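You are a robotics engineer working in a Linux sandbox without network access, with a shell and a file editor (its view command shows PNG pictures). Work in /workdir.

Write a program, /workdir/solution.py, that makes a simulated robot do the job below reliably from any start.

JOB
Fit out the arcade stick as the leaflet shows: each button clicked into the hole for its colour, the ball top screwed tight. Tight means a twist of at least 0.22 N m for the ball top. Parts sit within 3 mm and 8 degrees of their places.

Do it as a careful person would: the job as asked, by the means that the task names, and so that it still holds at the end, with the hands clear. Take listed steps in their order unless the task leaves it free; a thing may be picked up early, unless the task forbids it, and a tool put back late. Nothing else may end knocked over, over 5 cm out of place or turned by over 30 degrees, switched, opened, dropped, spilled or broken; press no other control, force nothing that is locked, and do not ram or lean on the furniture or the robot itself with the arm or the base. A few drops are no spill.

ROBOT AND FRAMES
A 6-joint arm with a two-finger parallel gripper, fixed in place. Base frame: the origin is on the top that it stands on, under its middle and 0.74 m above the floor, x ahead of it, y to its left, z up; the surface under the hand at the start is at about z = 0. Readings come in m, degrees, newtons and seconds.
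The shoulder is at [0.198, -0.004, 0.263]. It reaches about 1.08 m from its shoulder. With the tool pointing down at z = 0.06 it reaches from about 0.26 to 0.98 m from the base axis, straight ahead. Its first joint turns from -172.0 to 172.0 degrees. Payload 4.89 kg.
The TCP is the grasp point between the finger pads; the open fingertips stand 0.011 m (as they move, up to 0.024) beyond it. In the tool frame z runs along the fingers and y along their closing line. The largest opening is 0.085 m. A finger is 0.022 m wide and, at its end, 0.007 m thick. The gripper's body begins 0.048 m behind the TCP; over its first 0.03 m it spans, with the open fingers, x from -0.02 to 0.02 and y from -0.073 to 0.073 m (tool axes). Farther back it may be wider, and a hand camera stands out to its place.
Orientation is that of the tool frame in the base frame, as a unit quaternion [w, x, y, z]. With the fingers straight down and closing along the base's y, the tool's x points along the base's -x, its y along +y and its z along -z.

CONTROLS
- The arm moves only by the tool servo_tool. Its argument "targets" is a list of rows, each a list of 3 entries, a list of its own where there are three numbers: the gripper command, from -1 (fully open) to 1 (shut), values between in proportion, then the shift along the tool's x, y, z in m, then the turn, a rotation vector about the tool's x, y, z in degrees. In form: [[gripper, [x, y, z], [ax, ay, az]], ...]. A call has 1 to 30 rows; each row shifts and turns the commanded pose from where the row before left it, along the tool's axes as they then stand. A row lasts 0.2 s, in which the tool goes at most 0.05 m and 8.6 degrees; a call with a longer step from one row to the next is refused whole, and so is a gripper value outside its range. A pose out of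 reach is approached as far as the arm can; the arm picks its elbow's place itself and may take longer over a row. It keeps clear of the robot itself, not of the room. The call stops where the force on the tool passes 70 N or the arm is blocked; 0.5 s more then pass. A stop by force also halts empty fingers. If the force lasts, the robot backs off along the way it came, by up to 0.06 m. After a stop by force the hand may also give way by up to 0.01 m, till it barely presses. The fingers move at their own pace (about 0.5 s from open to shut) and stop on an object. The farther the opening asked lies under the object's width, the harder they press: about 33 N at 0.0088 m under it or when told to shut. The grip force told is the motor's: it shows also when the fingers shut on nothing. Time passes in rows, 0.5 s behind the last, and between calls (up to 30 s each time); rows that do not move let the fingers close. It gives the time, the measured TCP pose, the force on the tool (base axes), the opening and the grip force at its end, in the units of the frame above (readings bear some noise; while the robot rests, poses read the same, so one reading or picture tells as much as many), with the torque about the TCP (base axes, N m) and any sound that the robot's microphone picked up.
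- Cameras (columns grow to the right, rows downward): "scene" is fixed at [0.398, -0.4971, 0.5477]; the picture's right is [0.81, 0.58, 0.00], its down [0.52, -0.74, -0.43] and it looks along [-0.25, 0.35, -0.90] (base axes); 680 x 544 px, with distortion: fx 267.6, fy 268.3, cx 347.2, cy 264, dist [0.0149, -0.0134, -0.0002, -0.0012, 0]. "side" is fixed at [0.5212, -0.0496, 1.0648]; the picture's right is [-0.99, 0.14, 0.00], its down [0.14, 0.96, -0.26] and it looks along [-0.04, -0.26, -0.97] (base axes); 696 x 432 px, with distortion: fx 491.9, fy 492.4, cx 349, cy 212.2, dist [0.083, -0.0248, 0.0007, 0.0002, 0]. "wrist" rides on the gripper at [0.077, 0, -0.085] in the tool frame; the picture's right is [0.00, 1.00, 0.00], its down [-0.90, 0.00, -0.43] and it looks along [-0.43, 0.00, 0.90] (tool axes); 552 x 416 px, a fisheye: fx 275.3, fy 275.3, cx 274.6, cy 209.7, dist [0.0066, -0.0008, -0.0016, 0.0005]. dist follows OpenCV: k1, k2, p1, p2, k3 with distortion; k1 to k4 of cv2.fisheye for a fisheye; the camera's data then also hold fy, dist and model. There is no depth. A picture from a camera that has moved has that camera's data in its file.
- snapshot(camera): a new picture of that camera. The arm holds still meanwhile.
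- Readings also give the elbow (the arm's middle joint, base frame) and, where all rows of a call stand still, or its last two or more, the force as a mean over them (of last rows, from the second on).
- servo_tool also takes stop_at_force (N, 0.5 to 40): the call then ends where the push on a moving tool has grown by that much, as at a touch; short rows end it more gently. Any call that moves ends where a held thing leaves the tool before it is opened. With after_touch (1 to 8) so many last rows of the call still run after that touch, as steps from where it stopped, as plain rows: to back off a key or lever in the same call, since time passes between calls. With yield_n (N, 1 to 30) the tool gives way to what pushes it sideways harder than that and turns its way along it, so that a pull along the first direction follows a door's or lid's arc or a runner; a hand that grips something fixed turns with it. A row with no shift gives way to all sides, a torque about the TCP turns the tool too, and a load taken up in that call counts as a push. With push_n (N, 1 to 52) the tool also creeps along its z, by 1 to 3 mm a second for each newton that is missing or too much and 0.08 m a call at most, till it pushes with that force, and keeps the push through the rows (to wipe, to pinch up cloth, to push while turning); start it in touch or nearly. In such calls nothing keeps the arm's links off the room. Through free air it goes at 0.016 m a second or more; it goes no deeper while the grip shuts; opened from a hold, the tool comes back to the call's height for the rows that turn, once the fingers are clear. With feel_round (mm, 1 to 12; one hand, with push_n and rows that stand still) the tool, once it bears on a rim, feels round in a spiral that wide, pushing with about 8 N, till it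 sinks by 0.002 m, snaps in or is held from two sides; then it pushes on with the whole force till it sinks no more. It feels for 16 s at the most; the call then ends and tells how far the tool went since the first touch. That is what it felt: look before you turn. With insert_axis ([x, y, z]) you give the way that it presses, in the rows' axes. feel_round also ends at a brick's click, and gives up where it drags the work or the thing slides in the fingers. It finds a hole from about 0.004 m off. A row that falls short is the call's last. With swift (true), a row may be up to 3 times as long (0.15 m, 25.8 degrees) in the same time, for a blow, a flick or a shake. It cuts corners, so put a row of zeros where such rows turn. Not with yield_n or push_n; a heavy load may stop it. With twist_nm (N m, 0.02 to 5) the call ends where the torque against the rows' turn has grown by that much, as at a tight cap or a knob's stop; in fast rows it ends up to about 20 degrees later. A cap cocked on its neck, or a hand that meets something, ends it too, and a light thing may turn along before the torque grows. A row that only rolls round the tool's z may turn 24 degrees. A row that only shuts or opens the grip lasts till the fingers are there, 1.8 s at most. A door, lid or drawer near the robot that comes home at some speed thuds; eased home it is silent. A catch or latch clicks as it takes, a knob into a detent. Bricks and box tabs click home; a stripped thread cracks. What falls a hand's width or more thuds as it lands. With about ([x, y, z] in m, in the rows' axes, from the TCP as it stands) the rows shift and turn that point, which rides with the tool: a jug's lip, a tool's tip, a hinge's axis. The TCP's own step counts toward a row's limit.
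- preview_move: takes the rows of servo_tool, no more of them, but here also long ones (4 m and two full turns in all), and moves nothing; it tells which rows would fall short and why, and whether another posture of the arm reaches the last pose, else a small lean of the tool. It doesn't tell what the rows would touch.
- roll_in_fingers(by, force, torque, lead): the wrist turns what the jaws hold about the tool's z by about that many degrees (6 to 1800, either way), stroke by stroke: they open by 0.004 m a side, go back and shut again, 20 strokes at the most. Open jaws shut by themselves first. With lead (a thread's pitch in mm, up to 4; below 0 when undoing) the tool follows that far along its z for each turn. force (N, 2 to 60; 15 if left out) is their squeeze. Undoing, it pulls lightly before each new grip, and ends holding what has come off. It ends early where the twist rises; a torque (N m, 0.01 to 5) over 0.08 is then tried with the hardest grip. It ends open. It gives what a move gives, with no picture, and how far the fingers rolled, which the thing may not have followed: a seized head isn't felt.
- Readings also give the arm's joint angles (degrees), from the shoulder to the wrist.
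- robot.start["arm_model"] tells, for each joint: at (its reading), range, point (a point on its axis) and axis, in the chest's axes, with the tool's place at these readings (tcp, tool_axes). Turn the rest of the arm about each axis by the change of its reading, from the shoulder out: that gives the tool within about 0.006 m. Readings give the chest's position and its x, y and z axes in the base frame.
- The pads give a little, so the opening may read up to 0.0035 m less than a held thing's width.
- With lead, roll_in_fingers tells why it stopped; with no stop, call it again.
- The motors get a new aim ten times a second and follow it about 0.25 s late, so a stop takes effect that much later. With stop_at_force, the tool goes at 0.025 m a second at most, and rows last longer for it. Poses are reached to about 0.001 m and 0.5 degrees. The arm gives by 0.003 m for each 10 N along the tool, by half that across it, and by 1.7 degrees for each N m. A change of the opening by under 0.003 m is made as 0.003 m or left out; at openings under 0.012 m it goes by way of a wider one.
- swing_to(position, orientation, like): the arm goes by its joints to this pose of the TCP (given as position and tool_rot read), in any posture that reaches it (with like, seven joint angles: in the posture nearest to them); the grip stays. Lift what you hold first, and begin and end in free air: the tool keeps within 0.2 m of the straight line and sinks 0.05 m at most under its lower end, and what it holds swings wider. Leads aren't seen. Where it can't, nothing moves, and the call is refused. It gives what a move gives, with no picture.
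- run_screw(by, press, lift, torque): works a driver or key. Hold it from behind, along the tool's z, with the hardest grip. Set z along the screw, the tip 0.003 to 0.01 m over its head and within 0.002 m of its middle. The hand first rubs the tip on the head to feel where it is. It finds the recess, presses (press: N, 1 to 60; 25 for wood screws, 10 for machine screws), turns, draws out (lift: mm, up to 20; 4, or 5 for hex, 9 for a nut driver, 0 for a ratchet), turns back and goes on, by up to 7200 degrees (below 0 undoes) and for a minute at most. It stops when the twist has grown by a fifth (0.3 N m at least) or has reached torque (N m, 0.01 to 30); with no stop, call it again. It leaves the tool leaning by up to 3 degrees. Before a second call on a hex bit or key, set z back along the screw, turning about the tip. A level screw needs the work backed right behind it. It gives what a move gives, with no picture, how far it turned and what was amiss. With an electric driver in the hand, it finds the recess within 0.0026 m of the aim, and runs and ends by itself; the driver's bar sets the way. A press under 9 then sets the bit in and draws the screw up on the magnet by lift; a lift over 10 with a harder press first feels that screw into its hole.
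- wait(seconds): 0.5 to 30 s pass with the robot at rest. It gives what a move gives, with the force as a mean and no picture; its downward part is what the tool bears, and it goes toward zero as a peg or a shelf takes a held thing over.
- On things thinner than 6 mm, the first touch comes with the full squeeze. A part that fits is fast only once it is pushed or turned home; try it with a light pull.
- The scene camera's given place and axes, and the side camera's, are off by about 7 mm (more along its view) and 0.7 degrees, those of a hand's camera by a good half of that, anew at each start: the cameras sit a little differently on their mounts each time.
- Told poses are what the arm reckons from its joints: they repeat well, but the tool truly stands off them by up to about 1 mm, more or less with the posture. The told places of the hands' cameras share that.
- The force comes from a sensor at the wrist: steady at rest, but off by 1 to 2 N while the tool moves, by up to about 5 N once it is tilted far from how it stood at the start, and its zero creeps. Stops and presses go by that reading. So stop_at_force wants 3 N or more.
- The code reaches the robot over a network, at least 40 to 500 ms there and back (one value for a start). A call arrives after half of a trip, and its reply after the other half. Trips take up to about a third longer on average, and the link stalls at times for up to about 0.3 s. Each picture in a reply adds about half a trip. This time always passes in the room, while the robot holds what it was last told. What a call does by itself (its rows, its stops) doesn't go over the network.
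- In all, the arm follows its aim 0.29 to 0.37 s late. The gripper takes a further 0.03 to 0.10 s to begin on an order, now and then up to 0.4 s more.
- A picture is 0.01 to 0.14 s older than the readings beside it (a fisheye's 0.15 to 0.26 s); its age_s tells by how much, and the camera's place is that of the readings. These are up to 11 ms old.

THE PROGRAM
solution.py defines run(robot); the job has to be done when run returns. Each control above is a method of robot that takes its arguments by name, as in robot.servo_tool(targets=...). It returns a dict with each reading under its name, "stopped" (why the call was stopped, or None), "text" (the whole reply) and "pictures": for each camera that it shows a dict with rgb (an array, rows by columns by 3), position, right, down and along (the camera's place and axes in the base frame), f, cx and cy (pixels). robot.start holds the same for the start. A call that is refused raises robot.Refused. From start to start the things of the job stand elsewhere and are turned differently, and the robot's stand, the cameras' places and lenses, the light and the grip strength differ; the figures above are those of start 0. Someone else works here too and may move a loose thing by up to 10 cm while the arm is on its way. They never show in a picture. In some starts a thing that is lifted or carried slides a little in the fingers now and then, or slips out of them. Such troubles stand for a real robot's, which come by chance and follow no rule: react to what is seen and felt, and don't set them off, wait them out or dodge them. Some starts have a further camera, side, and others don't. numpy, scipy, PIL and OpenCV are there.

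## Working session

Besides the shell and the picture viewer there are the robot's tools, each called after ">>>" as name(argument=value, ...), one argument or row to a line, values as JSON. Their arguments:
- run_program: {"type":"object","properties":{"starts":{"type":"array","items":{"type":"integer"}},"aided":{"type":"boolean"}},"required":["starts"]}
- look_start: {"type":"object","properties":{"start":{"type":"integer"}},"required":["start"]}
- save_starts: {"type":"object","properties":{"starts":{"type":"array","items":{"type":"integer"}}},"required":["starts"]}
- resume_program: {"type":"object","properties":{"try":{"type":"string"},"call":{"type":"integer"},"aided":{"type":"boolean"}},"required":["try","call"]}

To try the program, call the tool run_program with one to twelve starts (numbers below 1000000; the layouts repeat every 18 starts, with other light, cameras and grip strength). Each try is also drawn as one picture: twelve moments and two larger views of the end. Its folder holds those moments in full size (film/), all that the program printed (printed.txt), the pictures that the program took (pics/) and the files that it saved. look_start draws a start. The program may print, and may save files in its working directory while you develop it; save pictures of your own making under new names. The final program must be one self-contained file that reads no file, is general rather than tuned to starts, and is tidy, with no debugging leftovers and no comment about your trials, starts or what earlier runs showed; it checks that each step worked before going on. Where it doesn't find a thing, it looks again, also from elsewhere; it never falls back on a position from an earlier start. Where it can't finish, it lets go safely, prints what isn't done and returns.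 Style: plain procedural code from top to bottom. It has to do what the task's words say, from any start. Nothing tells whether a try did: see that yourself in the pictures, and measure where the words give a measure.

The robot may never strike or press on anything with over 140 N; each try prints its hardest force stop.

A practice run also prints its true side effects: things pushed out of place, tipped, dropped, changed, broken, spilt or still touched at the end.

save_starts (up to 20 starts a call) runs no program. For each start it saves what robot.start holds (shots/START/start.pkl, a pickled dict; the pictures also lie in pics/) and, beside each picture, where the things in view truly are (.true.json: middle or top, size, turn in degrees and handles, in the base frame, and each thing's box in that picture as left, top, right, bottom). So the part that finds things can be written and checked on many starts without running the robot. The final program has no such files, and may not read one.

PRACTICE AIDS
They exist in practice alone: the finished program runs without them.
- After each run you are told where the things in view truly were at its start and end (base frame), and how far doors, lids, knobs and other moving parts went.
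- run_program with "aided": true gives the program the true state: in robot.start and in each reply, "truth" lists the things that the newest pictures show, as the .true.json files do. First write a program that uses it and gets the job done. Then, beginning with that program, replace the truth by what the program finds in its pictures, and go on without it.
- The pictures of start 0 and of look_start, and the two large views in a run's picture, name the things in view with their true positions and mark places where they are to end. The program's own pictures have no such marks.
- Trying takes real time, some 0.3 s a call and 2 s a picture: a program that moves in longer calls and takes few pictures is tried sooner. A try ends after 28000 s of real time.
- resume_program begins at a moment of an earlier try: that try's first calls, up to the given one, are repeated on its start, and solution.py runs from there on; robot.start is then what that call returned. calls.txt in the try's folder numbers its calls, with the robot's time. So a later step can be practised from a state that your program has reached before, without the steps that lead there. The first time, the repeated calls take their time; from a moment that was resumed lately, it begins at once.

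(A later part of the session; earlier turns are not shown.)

```bash
cd /workdir && cat src/2_arm* src/3_move*; cat dev/resume.py; cat dev/t_seq.py; cat dev/build.sh; ls runs | tail -30
```

```text
# ---------------------------------------------------------------- the arm and what it must keep clear of

def joints_for(p, axes):
    """Joint angles (elbow up) for tool poses; NaN where a pose is out of reach or of a joint's range."""
    x, z = axes[..., 0], axes[..., 2]
    w = p - HAND_LENGTH * z - SHOULDER
    with np.errstate(invalid="ignore"):
        q1 = np.arctan2(w[..., 1], w[..., 0]) - np.arcsin(ARM_OFFSET / np.hypot(w[..., 0], w[..., 1]))
        ahead = np.stack([np.cos(q1), np.sin(q1), 0 * q1], -1)
        side = np.cross(UP, ahead)
        link = unit(np.cross(z, side))
        v = w - WRIST_LINK * link
        out, high = dot(v, ahead), v[..., 2]
        q3 = np.arccos((out ** 2 + high ** 2 - UPPER_ARM ** 2 - FOREARM ** 2) / (2 * UPPER_ARM * FOREARM))
        q2 = np.arctan2(out, high) - np.arctan2(FOREARM * np.sin(q3), UPPER_ARM + FOREARM * np.cos(q3))
        q4 = q2 + q3 + np.arctan2(link[..., 2], dot(link, ahead))
        q5 = np.arccos(np.clip(dot(z, side), -1, 1))
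    q6 = np.arctan2(-dot(x, np.cross(z, link)), -dot(x, link))
    return np.stack([q1, q2, q3, q4, q5, q6], -1)


def within_range(q, slack=0.0):
    return np.all((q > JOINT_LOW - slack) & (q < JOINT_HIGH + slack), axis=-1)


def arm_at(q):
    """Tool pose, and the places of the arm's joints, for joint angles."""
    q1, q2, q3, q4, q5, q6 = (q[..., i, None] for i in range(6))
    ahead = np.concatenate([np.cos(q1), np.sin(q1), 0 * q1], -1)
    side = np.cross(UP, ahead)
    elbow = SHOULDER + UPPER_ARM * (np.sin(q2) * ahead + np.cos(q2) * UP)
    wrist1 = elbow + FOREARM * (np.sin(q2 + q3) * ahead + np.cos(q2 + q3) * UP)
    link = np.cos(q4 - q2 - q3) * ahead + np.sin(q4 - q2 - q3) * UP
    wrist2 = wrist1 + ARM_OFFSET * side
    wrist3 = wrist2 + WRIST_LINK * link
    z = np.cos(q5) * side + np.sin(q5) * np.cross(side, link)
    x = -np.cos(q6) * link - np.sin(q6) * np.cross(z, link)
    return SimpleNamespace(p=wrist3 + HAND_LENGTH * z, axes=np.stack([x, np.cross(z, x), z], -1), side=side,
                           elbow=elbow, wrist1=wrist1, wrist2=wrist2, wrist3=wrist3, link=link)


def tip_reach(opening):
    """How far the fingertips stand beyond the TCP."""
    return np.interp(opening, [0, 0.014, 0.033, 0.045, 0.060, 0.085], [0.0243, 0.0243, 0.0233, 0.0218, 0.019, 0.011])


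def hand_balls(opening):
    """The hand as balls (x, y, z, radius) in the tool frame; the bulkier members include a margin."""
    tip, half = tip_reach(opening), opening / 2
    balls = []
    for s in (-1, 1):
        for x in (-0.009, -0.003, 0.003, 0.009):
            balls += [(x, s * (half + y), tip - z, 0.002) for y in (0.002, 0.0058) for z in (0.002, 0.009, 0.018)]
        for x in (-0.006, 0.006):
            balls += [(x, s * (half + 0.007), tip - 0.028, 0.007), (x, s * (half + 0.009), tip - 0.041, 0.010)]
        for x in (-0.009, 0.009):
            for t in (0, 1 / 3, 2 / 3, 1):
                balls.append((x, s * ((1 - t) * (half + 0.021) + t * 0.060), (1 - t) * (tip - 0.050) - t * 0.088, 0.014))
        balls += [(0, s * 0.018, z, 0.023) for z in (-0.068, -0.095)]
        balls += [(-0.042, s * 0.010, z, 0.017) for z in (-0.104, -0.122)]
    balls += [(0, 0, z, 0.046) for z in (-0.135, -0.165, -0.200)]
    balls += [(0.081, 0, -0.109, 0.028), (0.052, 0, -0.125, 0.014)]
    return np.array(balls)


def box_distance(points, middle, half):
    d = np.abs(points - middle) - half
    return np.linalg.norm(np.maximum(d, 0), axis=-1) + np.minimum(d.max(-1), 0)


def rod_distance(points, start, axis, length, radius):
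    """Distance to a solid cylinder."""
    v = points - start
    along = dot(v, axis)
    outward = np.sqrt(np.maximum(dot(v, v) - along ** 2, 0)) - radius
    endward = np.abs(along - length / 2) - length / 2
    return np.hypot(np.maximum(outward, 0), np.maximum(endward, 0)) + np.minimum(np.maximum(outward, endward), 0)


def leaflet_distance(leaflet, local):
    v = (local - leaflet.origin) @ turn(UP, leaflet.heading)
    front = v[..., 2] * np.sin(LEAFLET_LEAN) - v[..., 1] * np.cos(LEAFLET_LEAN)
    d = np.stack([np.abs(v[..., 0]) - leaflet.half, front, v[..., 2] - LEAFLET_TOP], -1)
    return np.maximum(np.linalg.norm(np.maximum(d[..., :2], 0), axis=-1) + np.minimum(d[..., :2].max(-1), 0), d[..., 2])


def room_distance(job, points, ignore=()):
    """Distance from points to the nearest thing: table, kit, leaflet, wall, robot stand and loose parts."""
    local = to_kit(job.kit, points)
    folded = np.abs(local)
    d = [local[..., 2], WALL_Y - local[..., 1], leaflet_distance(job.leaflet, local) - 0.004,
         box_distance(local, 0, [*BOARD_HALF, MAT_Z]), box_distance(local, 0, [*CASE_HALF, PANEL_Z]),
         box_distance(folded, [BOARD_HALF[0] - RAIL_WIDTH / 2, 0, 0], [RAIL_WIDTH / 2, BOARD_HALF[1], RAIL_Z]),
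         box_distance(points, PLATE_MIDDLE, PLATE_HALF) - 0.002,
         rod_distance(points, np.zeros(3), UP, 0.07, FOOT_RADIUS), rod_distance(points, SHOULDER - 0.17 * UP, UP, 0.25, 0.080),
         rod_distance(points, MAST, UP, 1.2, 0.05)]
    d += [rod_distance(local, np.array([x, y, 0]), UP, top, radius) for x, y, radius, top in STUDS]
    if "shaft" not in ignore:
        d.append(rod_distance(local, SHAFT, UP, SHAFT_HEIGHT, 0.006))
    for part in job.parts:
        if not any(part is other for other in ignore):
            shape = SHAPES[part.kind]
            if part.measured and part.kind != "ball":
                d.append(rod_distance(points, part.p + shape.low * part.axis, part.axis, shape.high - shape.low, shape.radius))
            else:
                d.append(np.linalg.norm(points - part.p, axis=-1) - (shape.radius if part.measured else shape.radius + 0.008))
    return np.min(d, axis=0)


def clearance(job, p, axes, opening, ignore=(), load=None):
    """Smallest gap between the robot and the room for each tool pose; -1 where the arm cannot take the pose.

    `load` holds further balls that ride with the tool. The links are drawn generously, so their gaps count threefold.
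    """
    p, axes = np.reshape(p, (-1, 3)), np.reshape(axes, (-1, 3, 3))
    gap = np.full(len(p), -1.0)
    q = joints_for(p, axes)
    balls = hand_balls(opening) if load is None else np.vstack([hand_balls(opening), load])
    for chunk in np.array_split(np.flatnonzero(within_range(q, 1e-3)), len(p) // 500 + 1):
        arm = arm_at(q[chunk])
        hand = p[chunk, None] + balls[:, :3] @ axes[chunk].transpose(0, 2, 1)
        links = np.stack([arm.wrist3, arm.wrist3 - 0.025 * arm.axes[..., 2], arm.wrist2, arm.wrist2 - 0.025 * arm.link,
                          arm.wrist1, arm.wrist1 - 0.02 * arm.side, 0.75 * arm.wrist1 + 0.25 * arm.elbow,
                          0.5 * (arm.wrist1 + arm.elbow), arm.elbow], 1)
        upper = rod_distance(hand, (SHOULDER + 0.138 * arm.side)[:, None] - 0.07 * unit(arm.elbow - SHOULDER)[:, None],
                             unit(arm.elbow - SHOULDER)[:, None], UPPER_ARM + 0.14, 0.075)
        fore = rod_distance(hand, arm.elbow[:, None], unit(arm.wrist1 - arm.elbow)[:, None], FOREARM + 0.04, 0.05)
        hand_gap = np.minimum(room_distance(job, hand, ignore), np.minimum(upper, fore)) - balls[:, 3]
        gap[chunk] = np.minimum(hand_gap.min(1), 3 * (room_distance(job, links, ignore).min(1) - 0.065))
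    return gap


# ---------------------------------------------------------------- moving

def note_reading(job, reading):
    """Keeps a reply's readings; after a stop the arm's aim is wherever it got to."""
    job.reading = reading
    w, x, y, z = reading["tool_rot"]
    job.p, job.axes = np.array(reading["position"]), Rotation.from_quat([x, y, z, w]).as_matrix()
    job.heard += " " + str(reading.get("heard", ""))
    job.stopped = reading["stopped"] or next((key for key in reading if key.startswith("out of reach")), None)
    if job.stopped:
        aim_here(job)


def aim_here(job):
    job.aim_p, job.aim_axes = job.p, job.axes


def rows_for(job, poses, p, axes):
    rows = []
    for next_p, next_axes in poses:
        rows.append([job.grip, ((next_p - p) @ axes).tolist(),
                     Rotation.from_matrix(axes.T @ next_axes).as_rotvec(degrees=True).tolist()])
        p, axes = next_p, next_axes
    return rows


def follow(job, poses, **options):
    """Leads the tool through poses, a row for each. Tells whether it got to the last."""
    for first in range(0, len(poses), 30):
        some = poses[first:first + 30]
        rows = rows_for(job, some, job.aim_p, job.aim_axes)
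        job.aim_p, job.aim_axes = some[-1]
        note_reading(job, job.robot.servo_tool(targets=rows, **options))
        if job.stopped:
            return False
    return True


def stand_still(job, rows=1, **options):
    return follow(job, [(job.aim_p, job.aim_axes)] * rows, **options)


def set_opening(job, opening):
    grip = float(np.clip(1 - 2 * opening / FULL_OPENING, -1, 1))
    if abs(grip - job.grip) > 1e-6:
        job.grip = grip
        stand_still(job)


def eased(steps):
    """Fractions of a way that starts and ends gently and never goes faster than 1 / steps a row."""
    ramp = np.array([0.3, 0.65])
    speeds = np.concatenate([ramp, np.ones(max(0, int(np.ceil(steps - 1.9)))), ramp[::-1]])
    return np.cumsum(speeds) / speeds.sum()


def line(p0, axes0, p1, axes1, step=0.03):
    spin = Rotation.from_matrix(axes0.T @ axes1).as_rotvec()
    steps = max(np.linalg.norm(p1 - p0) / step, np.degrees(np.linalg.norm(spin)) / 8)
    return [(p0 + t * (p1 - p0), axes0 @ Rotation.from_rotvec(t * spin).as_matrix()) for t in eased(steps)]


def arc(p0, axes0, p1, axes1, step=0.042):
    """Poses on the way that turns all joints evenly; on the straight line if an end is out of their reach."""
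    q0, q1 = joints_for(p0, axes0), joints_for(p1, axes1)
    if np.isnan(q0 + q1).any():
        return line(p0, axes0, p1, axes1)
    fine = arm_at(np.linspace(q0, q1, 21))
    spins = Rotation.from_matrix(fine.axes[:-1].transpose(0, 2, 1) @ fine.axes[1:]).magnitude()
    steps = 20 * max(np.linalg.norm(np.diff(fine.p, axis=0), axis=1).max() / step, np.degrees(spins.max()) / 8.2)
    way = arm_at(q0 + eased(steps)[:, None] * (q1 - q0))
    return list(zip(way.p, way.axes))


def move_straight(job, p, axes=None, step=0.03, **options):
    way = line(job.aim_p, job.aim_axes, p, job.aim_axes if axes is None else axes, step)
    return follow(job, way + way[-1:], **options)


def feel_to(job, p, force=4.0):
    """Goes slowly toward p and stops at a touch. Tells whether the way was free."""
    return move_straight(job, p, step=0.005, stop_at_force=force)


def settle(job, p, axes):
    """Trims the tool, in free air, onto a pose."""
    for _ in range(3):
        if np.linalg.norm(job.p - p) < 0.0003:
            return
        aim_here(job)
        follow(job, line(job.p, job.axes, p, axes)[1::2] + [(p, axes)])


def way_gap(job, way, opening, ignore=(), load=None):
    return clearance(job, np.array([p for p, _ in way]), np.array([a for _, a in way]), opening, ignore, load)


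def pose_aloft(p, axes, height):
    """A pose above p with the tool pointing down, in easy reach and with about the same wrist angle."""
    flat = (p - SHOULDER) * [1, 1, 0]
    aloft = SHOULDER * [1, 1, 0] + unit(flat) * np.clip(np.linalg.norm(flat), 0.36, 0.80) + UP * max(height, p[2])
    q = joints_for(aloft, tool_axes(0))
    q[5] = np.clip(np.nan_to_num(joints_for(p, axes)[5]), JOINT_LOW[5], JOINT_HIGH[5])
    return aloft, arm_at(q).axes


def stopovers(end, other):
    """A pose and poses by which it may be left or reached: higher up, farther back, or swung round toward the other end."""
    p, axes = end
    swung = arm_at(np.append(joints_for(*other)[0], joints_for(p, axes)[1:]))
    heights = (0.14, 0.20, 0.27, 0.34)
    poses = [(np.array([*p[:2], height]), axes) for height in heights if height > p[2]]
    poses += [pose_aloft(p, axes, height) for height in heights] + [(p - 0.1 * axes[:, 2], axes), (swung.p, swung.axes)]
    return [end] + [pose for pose in poses if within_range(joints_for(*pose), 0.1)]


def plan_travel(job, p, axes):
    """Stretches of a short way to a pose that keep clear of everything known; None if there is none."""
    here, goal = (job.aim_p, job.aim_axes), (p, axes)
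    opening = job.reading["opening"]
    load = None if job.held is None else np.array([[*job.held.offset, SHAPES[job.held.kind].span]])
    ignore = () if job.held is None else (job.held,)
    first, last = way_gap(job, [here, goal], opening, ignore, load)
    near, far = stopovers(here, goal), stopovers(goal, here)
    poses = near + far
    routes = [list(dict.fromkeys([0, i, j, len(near)])) for i in range(len(near)) for j in range(len(near), len(poses))]
    joints = np.nan_to_num([joints_for(*pose) for pose in poses])
    routes.sort(key=lambda route: np.linalg.norm(np.diff(joints[route], axis=0), axis=1).sum() + 0.3 * len(route))
    stretches, margins = {}, {}
    best, best_margin = None, -0.014
    for route in routes:
        legs = list(zip(route, route[1:]))
        for leg in sorted(legs, key=lambda leg: leg not in margins):
            if leg not in margins:
                stretches[leg] = arc(*poses[leg[0]], *poses[leg[1]], 0.042 if job.held is None else 0.028)
                places = np.array([place for place, _ in stretches[leg]])
                wanted = np.minimum(first + 0.15 * np.linalg.norm(places - here[0], axis=1),
                                    last + 0.15 * np.linalg.norm(places - p, axis=1))
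                margins[leg] = np.min(way_gap(job, stretches[leg], opening, ignore, load) - np.minimum(wanted, 0.02))
            if margins[leg] <= best_margin:
                break
        else:
            best, best_margin = [stretches[leg] for leg in legs], min(margins[leg] for leg in legs)
        if best_margin > -0.002:
            break
    return best


def travel(job, p, axes):
    """Goes through free air to a pose. Tells whether it got there."""
    aim_here(job)
    stretches = plan_travel(job, p, axes)
    if stretches is None:
        return False
    stretches[-1] += [(p, axes)]
    return all(follow(job, stretch) for stretch in stretches)


"""usage: resume.py RUN_DIR [RECORD_INDEX SNIPPET.py]; lists records or builds solution.py that starts with the job state of that record"""
from data import *
import base64
run=sys.argv[1];R=records(run)
if len(sys.argv)==2:
    for i,r in enumerate(R): print(i,'call',r['call'],r['t'],r['tag'],r['held'] and r['held'].kind+r['held'].colour,sum(p.fitted for p in r['parts']))
    sys.exit()
r=R[int(sys.argv[2])]
st={k:r[k] for k in ('kit','mount','leaflet','parts','held','aim_p','aim_axes')}
code=''.join(open(f).read() for f in sorted(glob.glob('/workdir/src/*.py')))
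code+=f'''
import pickle,base64
def resumed(robot):
    job=SimpleNamespace(robot=robot,heard="",ball_in_doubt=False,doubts=[],in_vain=[],offered=False,failed=[],listed_at=0,**pickle.loads(base64.b64decode({base64.b64encode(pickle.dumps(st))!r})))
    note_reading(job,robot.start)
    job.grip=1-2*job.reading["opening"]/FULL_OPENING
    if job.held is not None:
        job.held=min(job.parts,key=lambda q:np.linalg.norm(q.p-job.held.p))
        job.grip=1-2*(2*SHAPES[job.held.kind].radius-0.010)/FULL_OPENING
    return job
'''+open(sys.argv[3]).read()+open('/workdir/dev/wrap.py').read()
open('/workdir/solution.py','w').write(code)
print('resume at call',r['call']-1,'of',run)
import sys,glob,json,cv2,numpy as np
sys.path.insert(0,'/workdir/dev')
from data import G
from types import SimpleNamespace
run,a,b=sys.argv[1],int(sys.argv[2]),int(sys.argv[3]); P=np.array(eval(sys.argv[4]))
T=[];times={int(l.split()[0]):l.split()[1] for l in open(run+'/calls.txt')}
snaps=[int(l.split()[0]) for l in open(run+'/calls.txt') if 'snapshot' in l]
for n,f in zip(snaps,sorted(glob.glob(run+'/pics/*_wrist.png'),key=lambda s:int(s.split('/')[-1].split('_')[0]))[1:]):
    if not a<=n<=b: continue
    d=json.load(open(f[:-3]+'json')); im=cv2.imread(f); d['rgb']=im; v=G['make_view'](d); u=G['project'](v,P)
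    c=cv2.resize(cv2.getRectSubPix(im,(150,150),(float(u[0]),float(u[1]))),(300,300),interpolation=cv2.INTER_CUBIC)
    cv2.putText(c,f'{n} {times.get(n)}',(4,20),0,0.6,(0,255,255),2);T.append(c)
while len(T)%5: T.append(0*T[0])
cv2.imwrite('/tmp/seq.png',np.vstack([np.hstack(T[i:i+5]) for i in range(0,len(T),5)]))
#!/bin/sh
cd /workdir
if [ "$1" = final ]; then cat src/*.py | grep -v '# DEV$' | sed -e :a -e '/^\n*$/{$d;N;ba' -e '}' > solution.py; else cat src/*.py $@ dev/wrap.py > solution.py; fi
python3 -m py_compile solution.py && wc -l solution.py
028_start128
028_start129
028_start130
028_start131
028_start132
028_start133
029_start200
029_start201
029_start202
029_start203
029_start204
029_start205
029_start206
029_start207
029_start208
029_start209
029_start210
029_start211
030_start1240
030_start20461
030_start212
030_start213
030_start214
030_start215
030_start216
030_start217
030_start400123
030_start5317
030_start73009
030_start987654
```

```bash
cd /workdir && cat runs/030_start20461/printed.txt; ls runs/030_start20461; sed -n 385,420p runs/030_start20461/calls.txt | cut -c1-220; echo; cat runs/030_start217/printed.txt; echo; cat runs/030_start1240/printed.txt; cat dev/wrap.py; cat dev/exp_washer.py; cat src/4_camera.py
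```

```text
The white button: the grip is not on the part.
The white washer: the part was lost.
The white washer: no white washer was found.
The white washer: no white washer was found.
The white washer: no white washer was found.
The white washer: no white washer was found.
The white washer: no white washer was found.
The white washer: no white washer was found.
The white washer: no white washer was found.
The white washer: no white washer was found.
The white washer: no white washer was found.
The white washer: no white washer was found.
The white washer: no white washer was found.
Not done: the white washer.
Not done: the red ball.
calls.txt
film
film.png
pics
printed.txt
solution.py
385 621.9 s servo_tool
386 624.7 s servo_tool
387 626.0 s servo_tool
388 627.3 s servo_tool
389 628.7 s servo_tool
390 629.8 s servo_tool
391 630.9 s servo_tool
392 631.0 s snapshot
393 633.2 s servo_tool
394 636.6 s servo_tool
395 638.3 s servo_tool
396 638.4 s snapshot
397 640.5 s servo_tool
398 642.9 s servo_tool
399 644.9 s servo_tool
400 646.4 s servo_tool
401 648.4 s servo_tool
402 649.5 s servo_tool
403 649.6 s snapshot
404 654.0 s servo_tool
405 654.1 s snapshot
406 658.1 s servo_tool
407 658.2 s snapshot
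408 660.9 s servo_tool
409 661.0 s snapshot
410 666.2 s servo_tool
411 666.4 s snapshot
412 669.4 s servo_tool
413 669.5 s snapshot
414 672.3 s servo_tool
415 672.4 s snapshot
416 678.0 s servo_tool
417 678.0 s snapshot
418 681.5 s servo_tool
419 681.6 s snapshot
420 683.9 s servo_tool

The white washer: the part did not go home.
All parts are fitted and the ball top is tight.

The red ball: the ball top is not in the fingers.
All parts are fitted and the ball top is tight.


# ---- dev wrapper
import pickle, time, traceback, builtins
np.set_printoptions(precision=4, suppress=True, linewidth=200)
_LOG = open("log.txt", "w")
def print(*a, **k): builtins.print(*a, file=_LOG, flush=True)
class _Spy:
    def __init__(s, robot):
        s._r = robot; s.start = robot.start; s.Refused = robot.Refused; s.truth = robot.start.get("truth"); s.n = 0
    def __getattr__(s, name):
        f = getattr(s._r, name)
        def call(**k):
            r = f(**k); s.n += 1
            if name == "snapshot": s.truth = r.get("truth"); s.last = k["camera"]
            elif name != "preview_move":
                extra = {a: b for a, b in r.items() if a not in ('time_s','position','tool_rot','force','torque','opening','grip_force','stopped','pictures','text','truth','joint angles','elbow','chest position','chest axes','arm_model',"joints allow a turn about the tool's z of",'mean force') and not a.startswith('stopped in')}
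                builtins.print(s.n, name, len(k.get('targets', [])), {a: b for a, b in k.items() if a != 'targets'}, 't', r['time_s'], r['position'], 'F', r['force'], 'T', r['torque'], 'op', r['opening'], r['grip_force'], str(r['stopped'])[:90], extra, file=_CALLS, flush=True)
            return r
        return call
_CALLS = open("moves.txt", "w"); _VIEWS = open("views.pkl", "wb")
_look = look
_tag = [""]; _count = [0]
def look(job):
    v = _look(job)
    v.index = _count[0]; _count[0] += 1
    d = {k: x for k, x in vars(v).items() if k not in ("rgb", "light", "maps") and np.size(x) < 100}
    st = {k: getattr(job, k) for k in ("kit", "mount", "leaflet", "held", "aim_p", "aim_axes", "parts")}
    st["parts"] = [SimpleNamespace(**{k: x for k, x in vars(q).items() if k != "views"}) for q in st["parts"]]
    st["held"] = st["held"] and SimpleNamespace(**{k: x for k, x in vars(st["held"]).items() if k != "views"})
    pickle.dump(dict(view=d, truth=job.robot.truth, tag=_tag[0] or "/".join(f.name for f in traceback.extract_stack()[-5:-1]), call=job.robot.n, t=job.reading["time_s"], **st), _VIEWS); _VIEWS.flush()
    return v
_run = run
def run(robot):
    t = time.time()
    try: _run(_Spy(robot))
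    except Exception: traceback.print_exc(file=_LOG); _LOG.flush(); raise
    print("real time", round(time.time() - t), "cpu", round(time.process_time()))


# ---- practice only: flat washer grips
def take2(job, part, plan, press, squeezes):
    reach_for(job, part, plan)
    set_opening(job, 0.042)
    feel_to(job, job.aim_p - 0.007 * UP, 3.0)
    move_straight(job, job.aim_p - press * UP)
    log = [f"z{job.p[2]*1e3:.1f} F{job.reading['force'][2]}"]
    for squeeze in squeezes:
        set_opening(job, plan.hold.width - squeeze)
        stand_still(job, 2)
        log.append(f"z{job.p[2]*1e3:.1f} F{job.reading['force'][2]} o{job.reading['opening']*1e3:.1f} g{job.reading['grip_force']:.0f}")
    part.width, part.held_axis, part.taken_at = plan.hold.width, plan.axis @ plan.axes, (job.p, plan.axes)
    part.offset = (part.p - job.p) @ job.axes
    job.held = part
    ok = move_straight(job, job.aim_p + 0.05 * UP, step=0.015) and holding(job)
    log.append(f"o{job.reading['opening']*1e3:.1f} g{job.reading['grip_force']:.0f}")
    return ok, log
def run(robot):
    job = start_job(robot)
    job.kit = find_case(job)
    views = overview(job, NEAR_STATIONS)
    find_leaflet(job, views); calibrate(job, views); find_leaflet(job, views); list_parts(job, views)
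    job.failed = []
    part = find_part(job, "washer", "white")
    plan = plan_move(job, part, None)
    take(job, part, plan); set_down(job, plan.end_p, plan.end_axes)
    variants = [(0.002, [0.001, 0.005], 20), (0.0045, [0.001, 0.005], 20), (0.007, [0.001, 0.005], 20), (0.0045, [0.001, 0.010], 20), (0.0045, [0.010], 20), (0.0045, [0.001, 0.005], 32)]
    global ways_to_hold
    for n in range(24):
        press, squeezes, lean = variants[n % 6]
        ways_to_hold = lambda kind: [make_hold(kind, lean=l, depth=-0.001, aside=-np.sign(l) * 0.011) for l in (lean, -lean)]
        try:
            part = find_part(job, "washer", "white")
            plan = plan_move(job, part, None)
            ok, log = take2(job, part, plan, press, squeezes)
            print("TRIAL", n % 6, ok, " | ".join(log))
            if ok:
                move_straight(job, part.taken_at[0] + 0.004 * UP); let_go(job)
            else: recover(job)
        except Setback as s:
            print("SB", s); recover(job)
# ---------------------------------------------------------------- pictures

def make_view(picture):
    left, _, right = np.linalg.svd(np.column_stack([picture["right"], picture["down"], picture["along"]]))
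    rgb = np.ascontiguousarray(picture["rgb"][..., :3]).astype(np.float32) / 255
    return SimpleNamespace(rgb=rgb, light=rgb ** 2.2, maps={}, p=np.array(picture["position"]), axes=left @ right,
                           focal=np.array([picture["f"], picture.get("fy", picture["f"])]),
                           centre=np.array([picture["cx"], picture["cy"]]),
                           dist=np.append(picture.get("dist", []), np.zeros(5)), fisheye=picture.get("model") == "fisheye")


def place_camera(view, mount):
    """Corrects a wrist view's told place and axes by what is known of the camera's mount."""
    view.p = view.told_p + mount.offset + view.tool_axes @ mount.shift
    view.axes = view.told_axes @ Rotation.from_rotvec(mount.spin).as_matrix()
    return view


def unhidden(view):
    """An image that is 1 where the wrist camera sees the room, and 0 on the hand and outside the lens's circle."""
    free = np.zeros(view.rgb.shape[:2], np.uint8)
    cv2.circle(free, view.centre.astype(int), int(1.02 * view.focal[0]), 1, -1)
    balls = hand_balls(view.opening)
    balls = balls[balls[:, 0] < 0.02]
    middles = view.tool_p + balls[:, :3] @ view.tool_axes.T
    for middle, radius in zip(middles, balls[:, 3] + 0.002):
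        outline = middle + radius * circle(12) @ frame_along(unit(middle - view.p)).T
        cv2.fillConvexPoly(free, project(view, outline).astype(np.int32), 0)
    return cv2.morphologyEx(free, cv2.MORPH_OPEN, np.ones((25, 25))).astype(np.float32)


def look(job):
    """A picture from the wrist camera. The camera's told place also gives the steadiest reading of the tool's place."""
    view = make_view(job.robot.snapshot(camera="wrist")["pictures"]["wrist"])
    view.told_p, view.told_axes = view.p, view.axes
    view.tool_p, view.tool_axes, view.opening = job.p, job.axes, job.reading["opening"]
    view.free = unhidden(place_camera(view, job.mount))
    job.p = view.told_p + job.mount.offset - job.axes @ job.mount.eye
    return view


def project(view, points):
    v = (points - view.p) @ view.axes
    k = view.dist
    if view.fisheye:
        r = np.hypot(v[..., 0], v[..., 1]) + 1e-12
        t = np.arctan2(r, v[..., 2])
        flat = v[..., :2] * (t * np.polyval([k[3], k[2], k[1], k[0], 1], t * t) / r)[..., None]
    else:
        flat = np.clip(v[..., :2] / np.maximum(v[..., 2:], 1e-6), -2, 2)
        flat = flat * np.polyval([k[4], k[1], k[0], 1], np.minimum(dot(flat, flat), 3))[..., None]
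    return flat * view.focal + view.centre


def rays(view, pixels):
    """Unit directions, in the base frame, of a wrist view's pixels."""
    flat = (pixels - view.centre) / view.focal
    r = np.linalg.norm(flat, axis=-1, keepdims=True) + 1e-12
    t = r
    for _ in range(4):
        t = r / np.polyval([*view.dist[3::-1], 1], t * t)
    return np.concatenate([flat / r * np.sin(t), np.cos(t)], -1) @ view.axes.T


def sample(image, pixels, smooth=False):
    """Image values at a two-dimensional array of pixel places; zero outside the image."""
    return cv2.remap(image, pixels.astype(np.float32), None, cv2.INTER_CUBIC if smooth else cv2.INTER_LINEAR)


def ramp(value, zero, one):
    return np.clip((value - zero) / (one - zero), 0, 1)


def plan_grid(middle, half, cell):
    """Points of a level square grid; columns run along x and rows along y."""
    steps = np.arange(-half, half + cell / 2, cell)
    x, y = np.meshgrid(steps, steps)
    return np.stack([x, y, 0 * x], -1) + middle


def camera_pose(job, target, heading, pitch, distance):
    """The tool pose from which the wrist camera looks at a target."""
    axes = tool_axes(heading, pitch)
    return target - distance * (axes @ job.mount.gaze) - axes @ job.mount.eye, axes


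def in_sight(job, eyes, target, ignore=()):
    """For each eye: is the line to the target free of known things?"""
    along = target + unit(eyes - target)[:, None] * np.linspace(0.012, 0.16, 16)[:, None]
    return room_distance(job, along, ignore).min(1) > 0.008


def go_and_look(job, target, distances, pitches, earlier=(), ignore=()):
    """Looks at a target from a free station close at hand, from another side than the earlier views. None if there is none."""
    poses = [camera_pose(job, target, heading, pitch, distance)
             for heading in range(0, 360, 20) for pitch in pitches for distance in distances]
    p, axes = np.array([pose[0] for pose in poses]), np.array([pose[1] for pose in poses])
    eyes = p + axes @ job.mount.eye
    cost = np.abs(joints_for(p, axes) - joints_for(job.p, job.axes)).max(1) - 8.0 * in_sight(job, eyes, target, ignore)
    cost += np.tile(np.add.outer(0.5 * np.arange(len(pitches)), 0.7 * np.arange(len(distances))).ravel(), 18)
    for view in earlier:
        cost += 6 * ramp(angle_between(unit(eyes - target), unit(view.p - target)), 55, 0)
    cost[clearance(job, p, axes, job.reading["opening"]) < 0.015] = np.inf
    for i in np.argsort(cost)[:5]:
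        if np.isfinite(cost[i]) and travel(job, p[i], axes[i]):
            return look(job)
    return None
```

```bash
cd /workdir && dev/py dev/t_seq.py runs/030_start20461 385 470 "[0.716,-0.24,0.075]" 2>&1 | tail -3; cat dev/py; cat dev/data.py
```

```text
#!/bin/sh
PYTHONPATH=/workdir/dev:$PYTHONPATH exec python3 "$@"
import sys,glob,pickle,json,cv2,numpy as np,os
sys.path.insert(0,'/workdir/dev')
from types import SimpleNamespace
np.set_printoptions(precision=4, suppress=True, linewidth=200)
def src():
    g={}
    for f in sorted(glob.glob('/workdir/src/*.py')):
        exec(compile(open(f).read(),f,'exec'),g)
    return g
G=src()
def records(run):
    if isinstance(run,int): run=glob.glob(f'/workdir/runs/{run:03d}_*')[0]
    f=open(run+'/views.pkl','rb');R=[]
    while True:
        try: R.append(pickle.load(f))
        except EOFError: break
    files=sorted(glob.glob(run+'/pics/*_wrist.png'),key=lambda s:int(os.path.basename(s).split('_')[0]))
    files=[x for x in files if int(os.path.basename(x).split('_')[0])>0]
    for r in R:
        r['file']=files[r['view']['index']] if r['view']['index']<len(files) else None; r['run']=run
    return R
def view(r):
    v=SimpleNamespace(**r['view'])
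    v.rgb=np.ascontiguousarray(cv2.imread(r['file'])[:,:,::-1]).astype(np.float32)/255
    v.light=v.rgb**2.2;v.maps={}
    v.free=G['unhidden'](v)
    return v
def bgr(x): return np.ascontiguousarray((np.clip(x,0,1)*255).astype(np.uint8)[:,:,::-1])
def runs010():
    C=pickle.load(open('/workdir/dev/cal010.pkl','rb'))
    for run,(k,m) in C.items():
        R=records(run);m=SimpleNamespace(shift=m[:3],spin=m[3:6],offset=m[6:],eye=R[0]['eye'],gaze=R[0]['gaze'])
        for r in R:
            r['kit']=k;r['mount']=m;v=SimpleNamespace(**r['view']);v.focal=v.told_focal;G['place_camera'](v,m);r['view']=vars(v)
        yield run,R

def kc(name):
    n=name.split()[0]
    return {'dust':('washer','white'),'ball':('ball','red'),'shaft':('sleeve','brass')}.get(n,('button',n))
def draw(v,part,size=90,k=3,centre=None):
    u=G['project'](v,part.p if centre is None else centre);c=cv2.resize(cv2.getRectSubPix(bgr(v.rgb),(size,size),(float(u[0]),float(u[1]))),None,fx=k,fy=k,interpolation=cv2.INTER_CUBIC)
    for q in G['outline'](v,part.kind,part.p,part.axis)[1]:
        w=(q-u+size/2)*k-0.5;cv2.circle(c,(int(round(w[0]*8)),int(round(w[1]*8))),5,(255,0,255),-1,cv2.LINE_AA,3)
    return c
```

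View /tmp/seq.png

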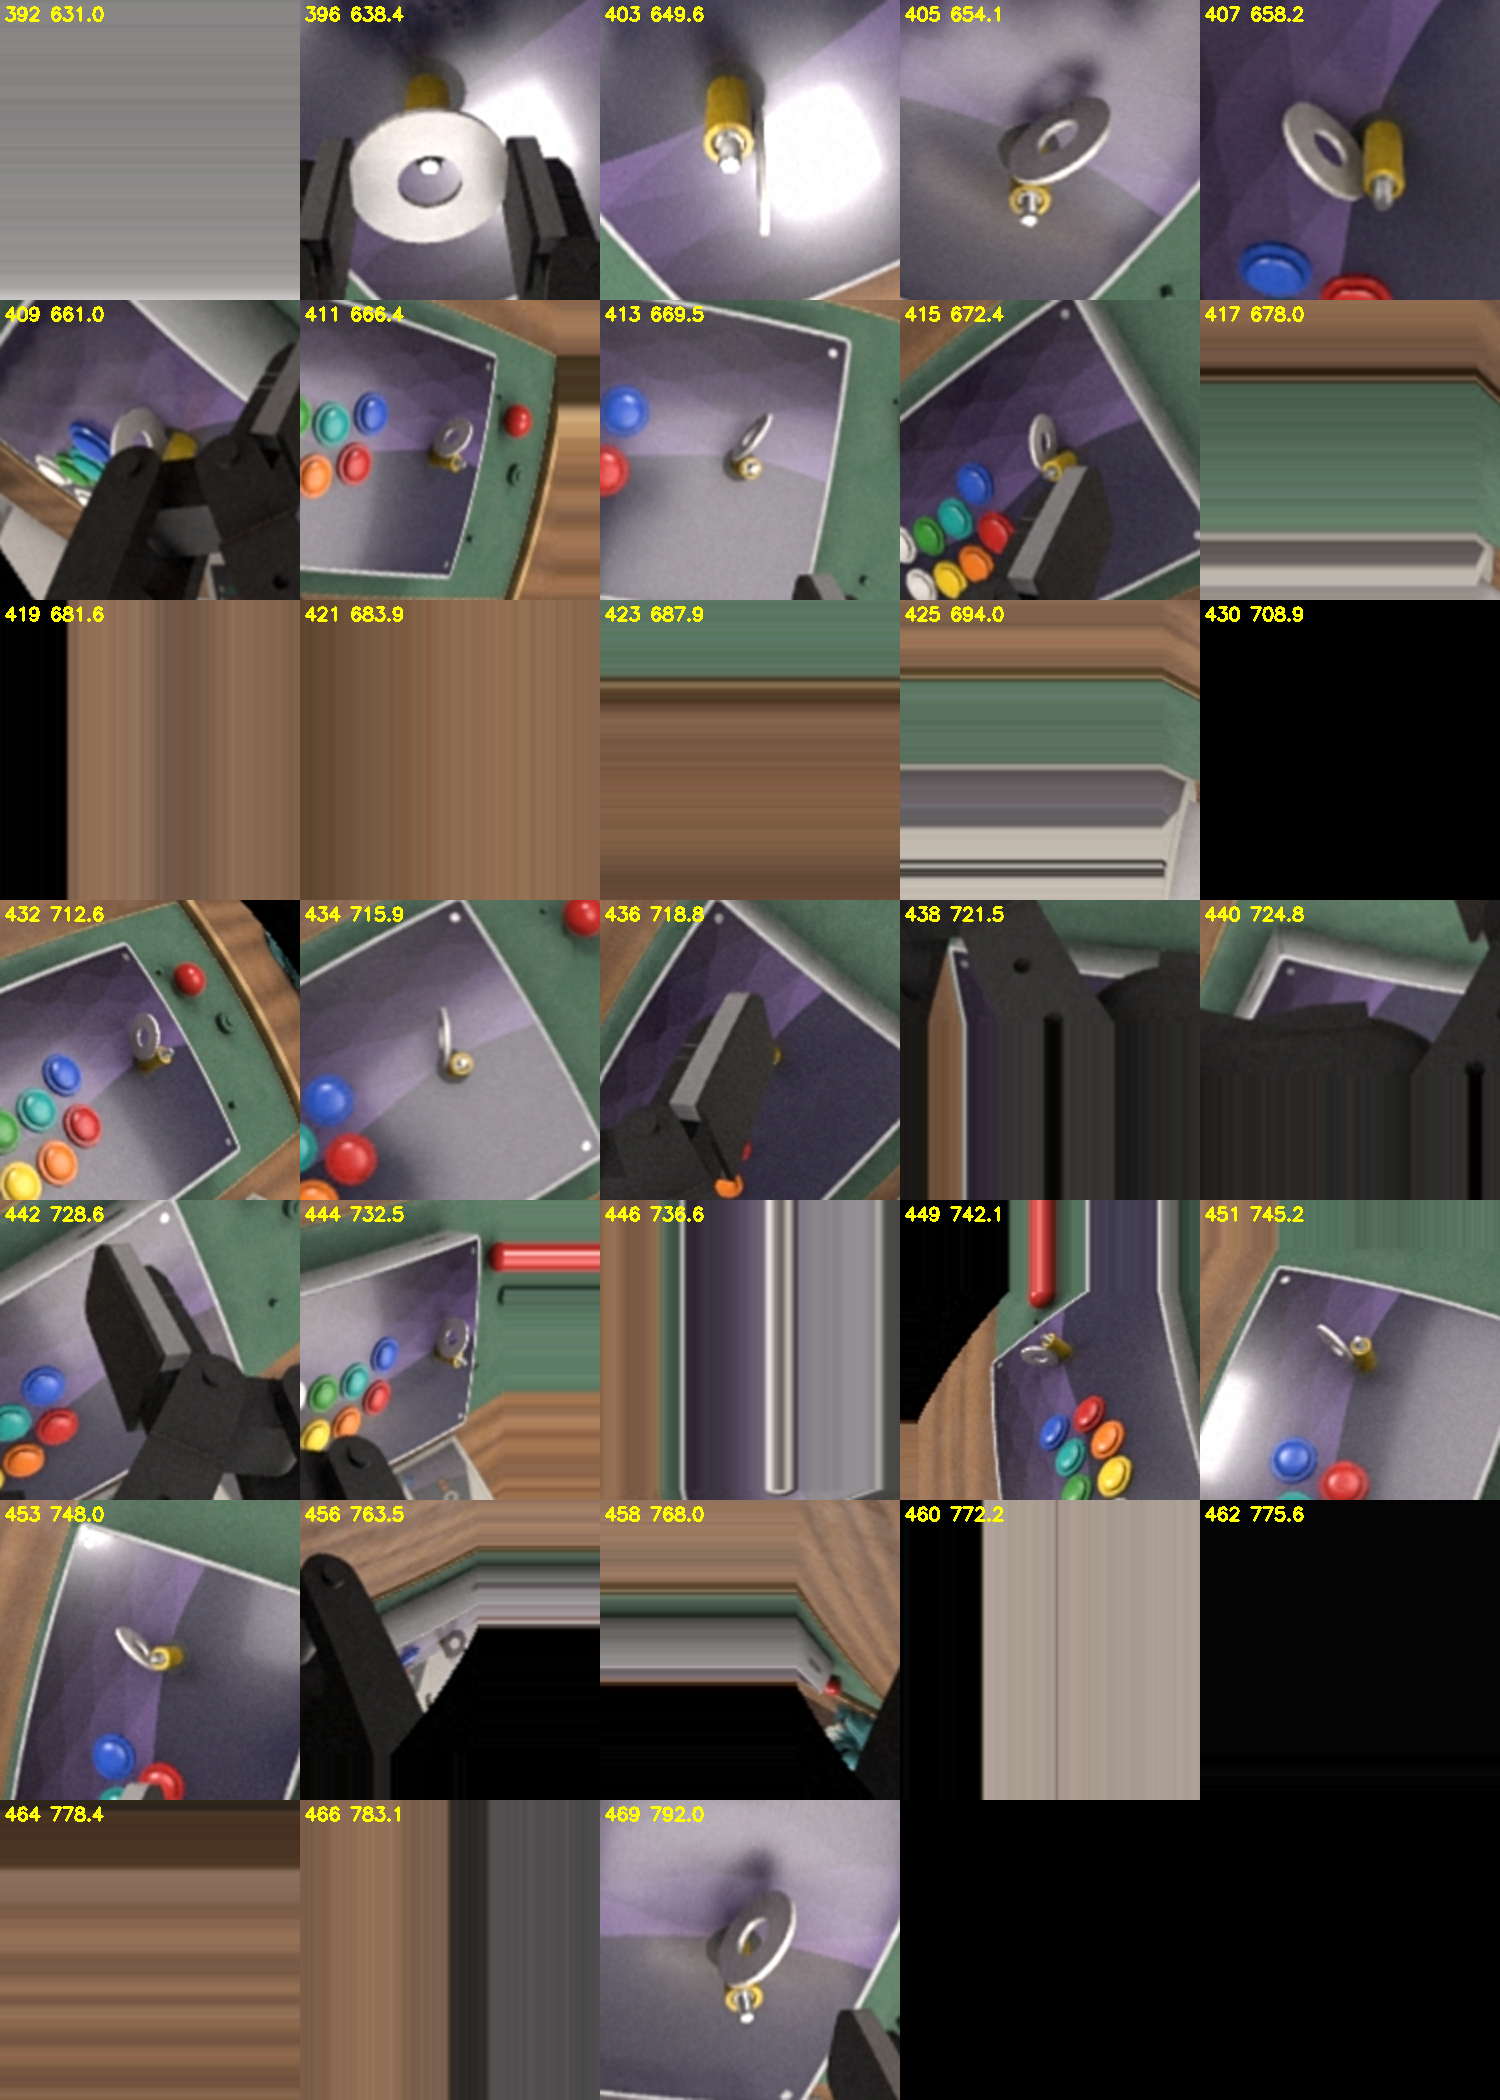

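```bash
cd /workdir && cp -r src dev/src_v5 && dev/build.sh && cat dev/lg.sh dev/sb.sh
```

```text
1520 solution.py
#!/bin/sh
sed 's/namespace//g; s/np.float64//g; s/np.float32//g; s/np.int64//g; s/array//g; s/  */ /g' $1/log.txt | grep -v '^ \[' | cut -c1-${2:-190}
#!/bin/sh
for r in "$@"; do echo "== $r drops $(grep -c ^DROP $r/log.txt)"; /workdir/dev/lg.sh $r 110 | grep -E '^(The|FAILED|Not done|Stopped)' | grep -v "test drop" | uniq -c; done
```

>>> run_program(
  starts=[20461,217,1240],
)

```text
start 20461: the program ran to its end; ended at 899 s after 423 calls; force stops 0; side effects: none; picture: runs/031_start20461/film.png
truly, at the start (base frame, m): shaft sleeve middle [0.65, -0.384, 0.023], turned 110.0 degrees; dust washer middle [0.91, -0.255, 0.02], turned -180.0 degrees; red arcade button middle [0.409, -0.138, 0.023], turned -62.0 degrees; orange arcade button middle [0.356, -0.304, 0.023], turned -92.0 degrees; yellow arcade button middle [0.425, -0.223, 0.023], turned -180.0 degrees; white arcade button middle [0.249, -0.41, 0.015], turned 78.0 degrees; blue arcade button middle [0.425, -0.355, 0.023], turned -180.0 degrees; teal arcade button middle [0.343, -0.08, 0.016], turned -172.0 degrees; green arcade button middle [0.372, -0.246, 0.023], turned -139.0 degrees; white arcade button middle [0.239, -0.193, 0.015], turned -73.0 degrees; ball top middle [0.878, -0.2, 0.024], turned -30.0 degrees; arcade stick case middle [0.63, -0.255, 0.054], turned 180.0 degrees; green project board middle [0.63, -0.255, 0.012], turned 180.0 degrees
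truly, at the end (base frame, m): shaft sleeve middle [0.715, -0.252, 0.074], turned 124.0 degrees; dust washer middle [0.714, -0.252, 0.061], turned 169.0 degrees; red arcade button middle [0.626, -0.271, 0.054], turned -141.0 degrees; orange arcade button middle [0.59, -0.285, 0.054], turned -2.0 degrees; yellow arcade button middle [0.553, -0.285, 0.054], turned -177.0 degrees; white arcade button middle [0.517, -0.278, 0.054], turned 116.0 degrees; blue arcade button middle [0.633, -0.231, 0.054], turned -140.0 degrees; teal arcade button middle [0.597, -0.245, 0.054], turned -77.0 degrees; green arcade button middle [0.56, -0.245, 0.054], turned -83.0 degrees; white arcade button middle [0.524, -0.238, 0.054], turned -91.0 degrees; ball top middle [0.715, -0.252, 0.105], turned -96.0 degrees; arcade stick case middle [0.63, -0.255, 0.054], turned -180.0 degrees; green project board middle [0.63, -0.255, 0.012], turned -180.0 degrees; leaflet middle [0.628, -0.517, 0.133], turned -179.0 degrees

start 217: the program ran to its end; ended at 1132 s after 458 calls; force stops 0; side effects: none; picture: runs/031_start217/film.png
truly, at the start (base frame, m): shaft sleeve middle [0.36, 0.823, 0.023], turned -50.0 degrees; dust washer middle [0.255, 0.91, 0.02], turned -90.0 degrees; red arcade button middle [0.162, 0.354, 0.023], turned 96.0 degrees; orange arcade button middle [0.392, 0.323, 0.023], turned 153.0 degrees; yellow arcade button middle [0.276, 0.401, 0.023], turned 78.0 degrees; white arcade button middle [0.337, 0.264, 0.015], turned 11.0 degrees; blue arcade button middle [0.355, 0.425, 0.023], turned -90.0 degrees; teal arcade button middle [0.199, 0.238, 0.015], turned -161.0 degrees; green arcade button middle [0.08, 0.347, 0.016], turned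 -90.0 degrees; white arcade button middle [0.22, 0.309, 0.023], turned 98.0 degrees; ball top middle [0.187, 0.836, 0.024], turned 165.0 degrees; leaflet middle [0.515, 0.63, 0.133], turned -90.0 degrees; arcade stick case middle [0.255, 0.63, 0.054], turned -90.0 degrees; green project board middle [0.255, 0.63, 0.012], turned -90.0 degrees
truly, at the end (base frame, m): shaft sleeve middle [0.252, 0.716, 0.074], turned -57.0 degrees; dust washer middle [0.252, 0.716, 0.061], turned -53.0 degrees; red arcade button middle [0.271, 0.627, 0.054], turned 149.0 degrees; orange arcade button middle [0.285, 0.59, 0.054], turned 135.0 degrees; yellow arcade button middle [0.285, 0.554, 0.054], turned -33.0 degrees; white arcade button middle [0.238, 0.524, 0.054], turned 78.0 degrees; blue arcade button middle [0.231, 0.634, 0.054], turned -79.0 degrees; teal arcade button middle [0.245, 0.597, 0.054], turned -40.0 degrees; green arcade button middle [0.245, 0.561, 0.054], turned -24.0 degrees; white arcade button middle [0.278, 0.517, 0.054], turned 115.0 degrees; ball top middle [0.253, 0.716, 0.105], turned 135.0 degrees; arcade stick case middle [0.255, 0.631, 0.054], turned -90.0 degrees; green project board middle [0.255, 0.63, 0.012], turned -90.0 degrees; leaflet middle [0.515, 0.63, 0.133], turned -90.0 degrees

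start 1240: the program ran to its end; ended at 1258 s after 507 calls; force stops 0; side effects: none; picture: runs/031_start1240/film.png
truly, at the start (base frame, m): shaft sleeve middle [0.818, -0.388, 0.023], turned 115.0 degrees; dust washer middle [0.91, -0.255, 0.02], turned 180.0 degrees; red arcade button middle [0.334, -0.154, 0.023], turned -93.0 degrees; orange arcade button middle [0.317, -0.225, 0.023], turned 165.0 degrees; yellow arcade button middle [0.406, -0.094, 0.019], turned 176.0 degrees; white arcade button middle [0.252, -0.248, 0.015], turned 18.0 degrees; blue arcade button middle [0.434, -0.365, 0.023], turned -163.0 degrees; teal arcade button middle [0.325, -0.416, 0.019], turned -4.0 degrees; green arcade button middle [0.407, -0.215, 0.023], turned -55.0 degrees; white arcade button middle [0.395, -0.154, 0.023], turned 96.0 degrees; ball top middle [0.893, -0.393, 0.024], turned -158.0 degrees; leaflet middle [0.63, -0.523, 0.133], turned 180.0 degrees
truly, at the end (base frame, m): shaft sleeve middle [0.715, -0.252, 0.074], turned 101.0 degrees; dust washer middle [0.716, -0.251, 0.061], turned 148.0 degrees; red arcade button middle [0.626, -0.27, 0.054], turned -126.0 degrees; orange arcade button middle [0.59, -0.284, 0.054], turned 161.0 degrees; yellow arcade button middle [0.553, -0.284, 0.054], turned 88.0 degrees; white arcade button middle [0.524, -0.237, 0.054], turned 65.0 degrees; blue arcade button middle [0.633, -0.23, 0.054], turned -180.0 degrees; teal arcade button middle [0.597, -0.244, 0.054], turned 27.0 degrees; green arcade button middle [0.56, -0.244, 0.054], turned -4.0 degrees; white arcade button middle [0.517, -0.277, 0.054], turned 101.0 degrees; ball top middle [0.715, -0.252, 0.105], turned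 177.0 degrees; arcade stick case middle [0.63, -0.254, 0.054], turned -180.0 degrees; green project board middle [0.63, -0.255, 0.012], turned 180.0 degrees; leaflet middle [0.63, -0.523, 0.133], turned 180.0 degrees
```

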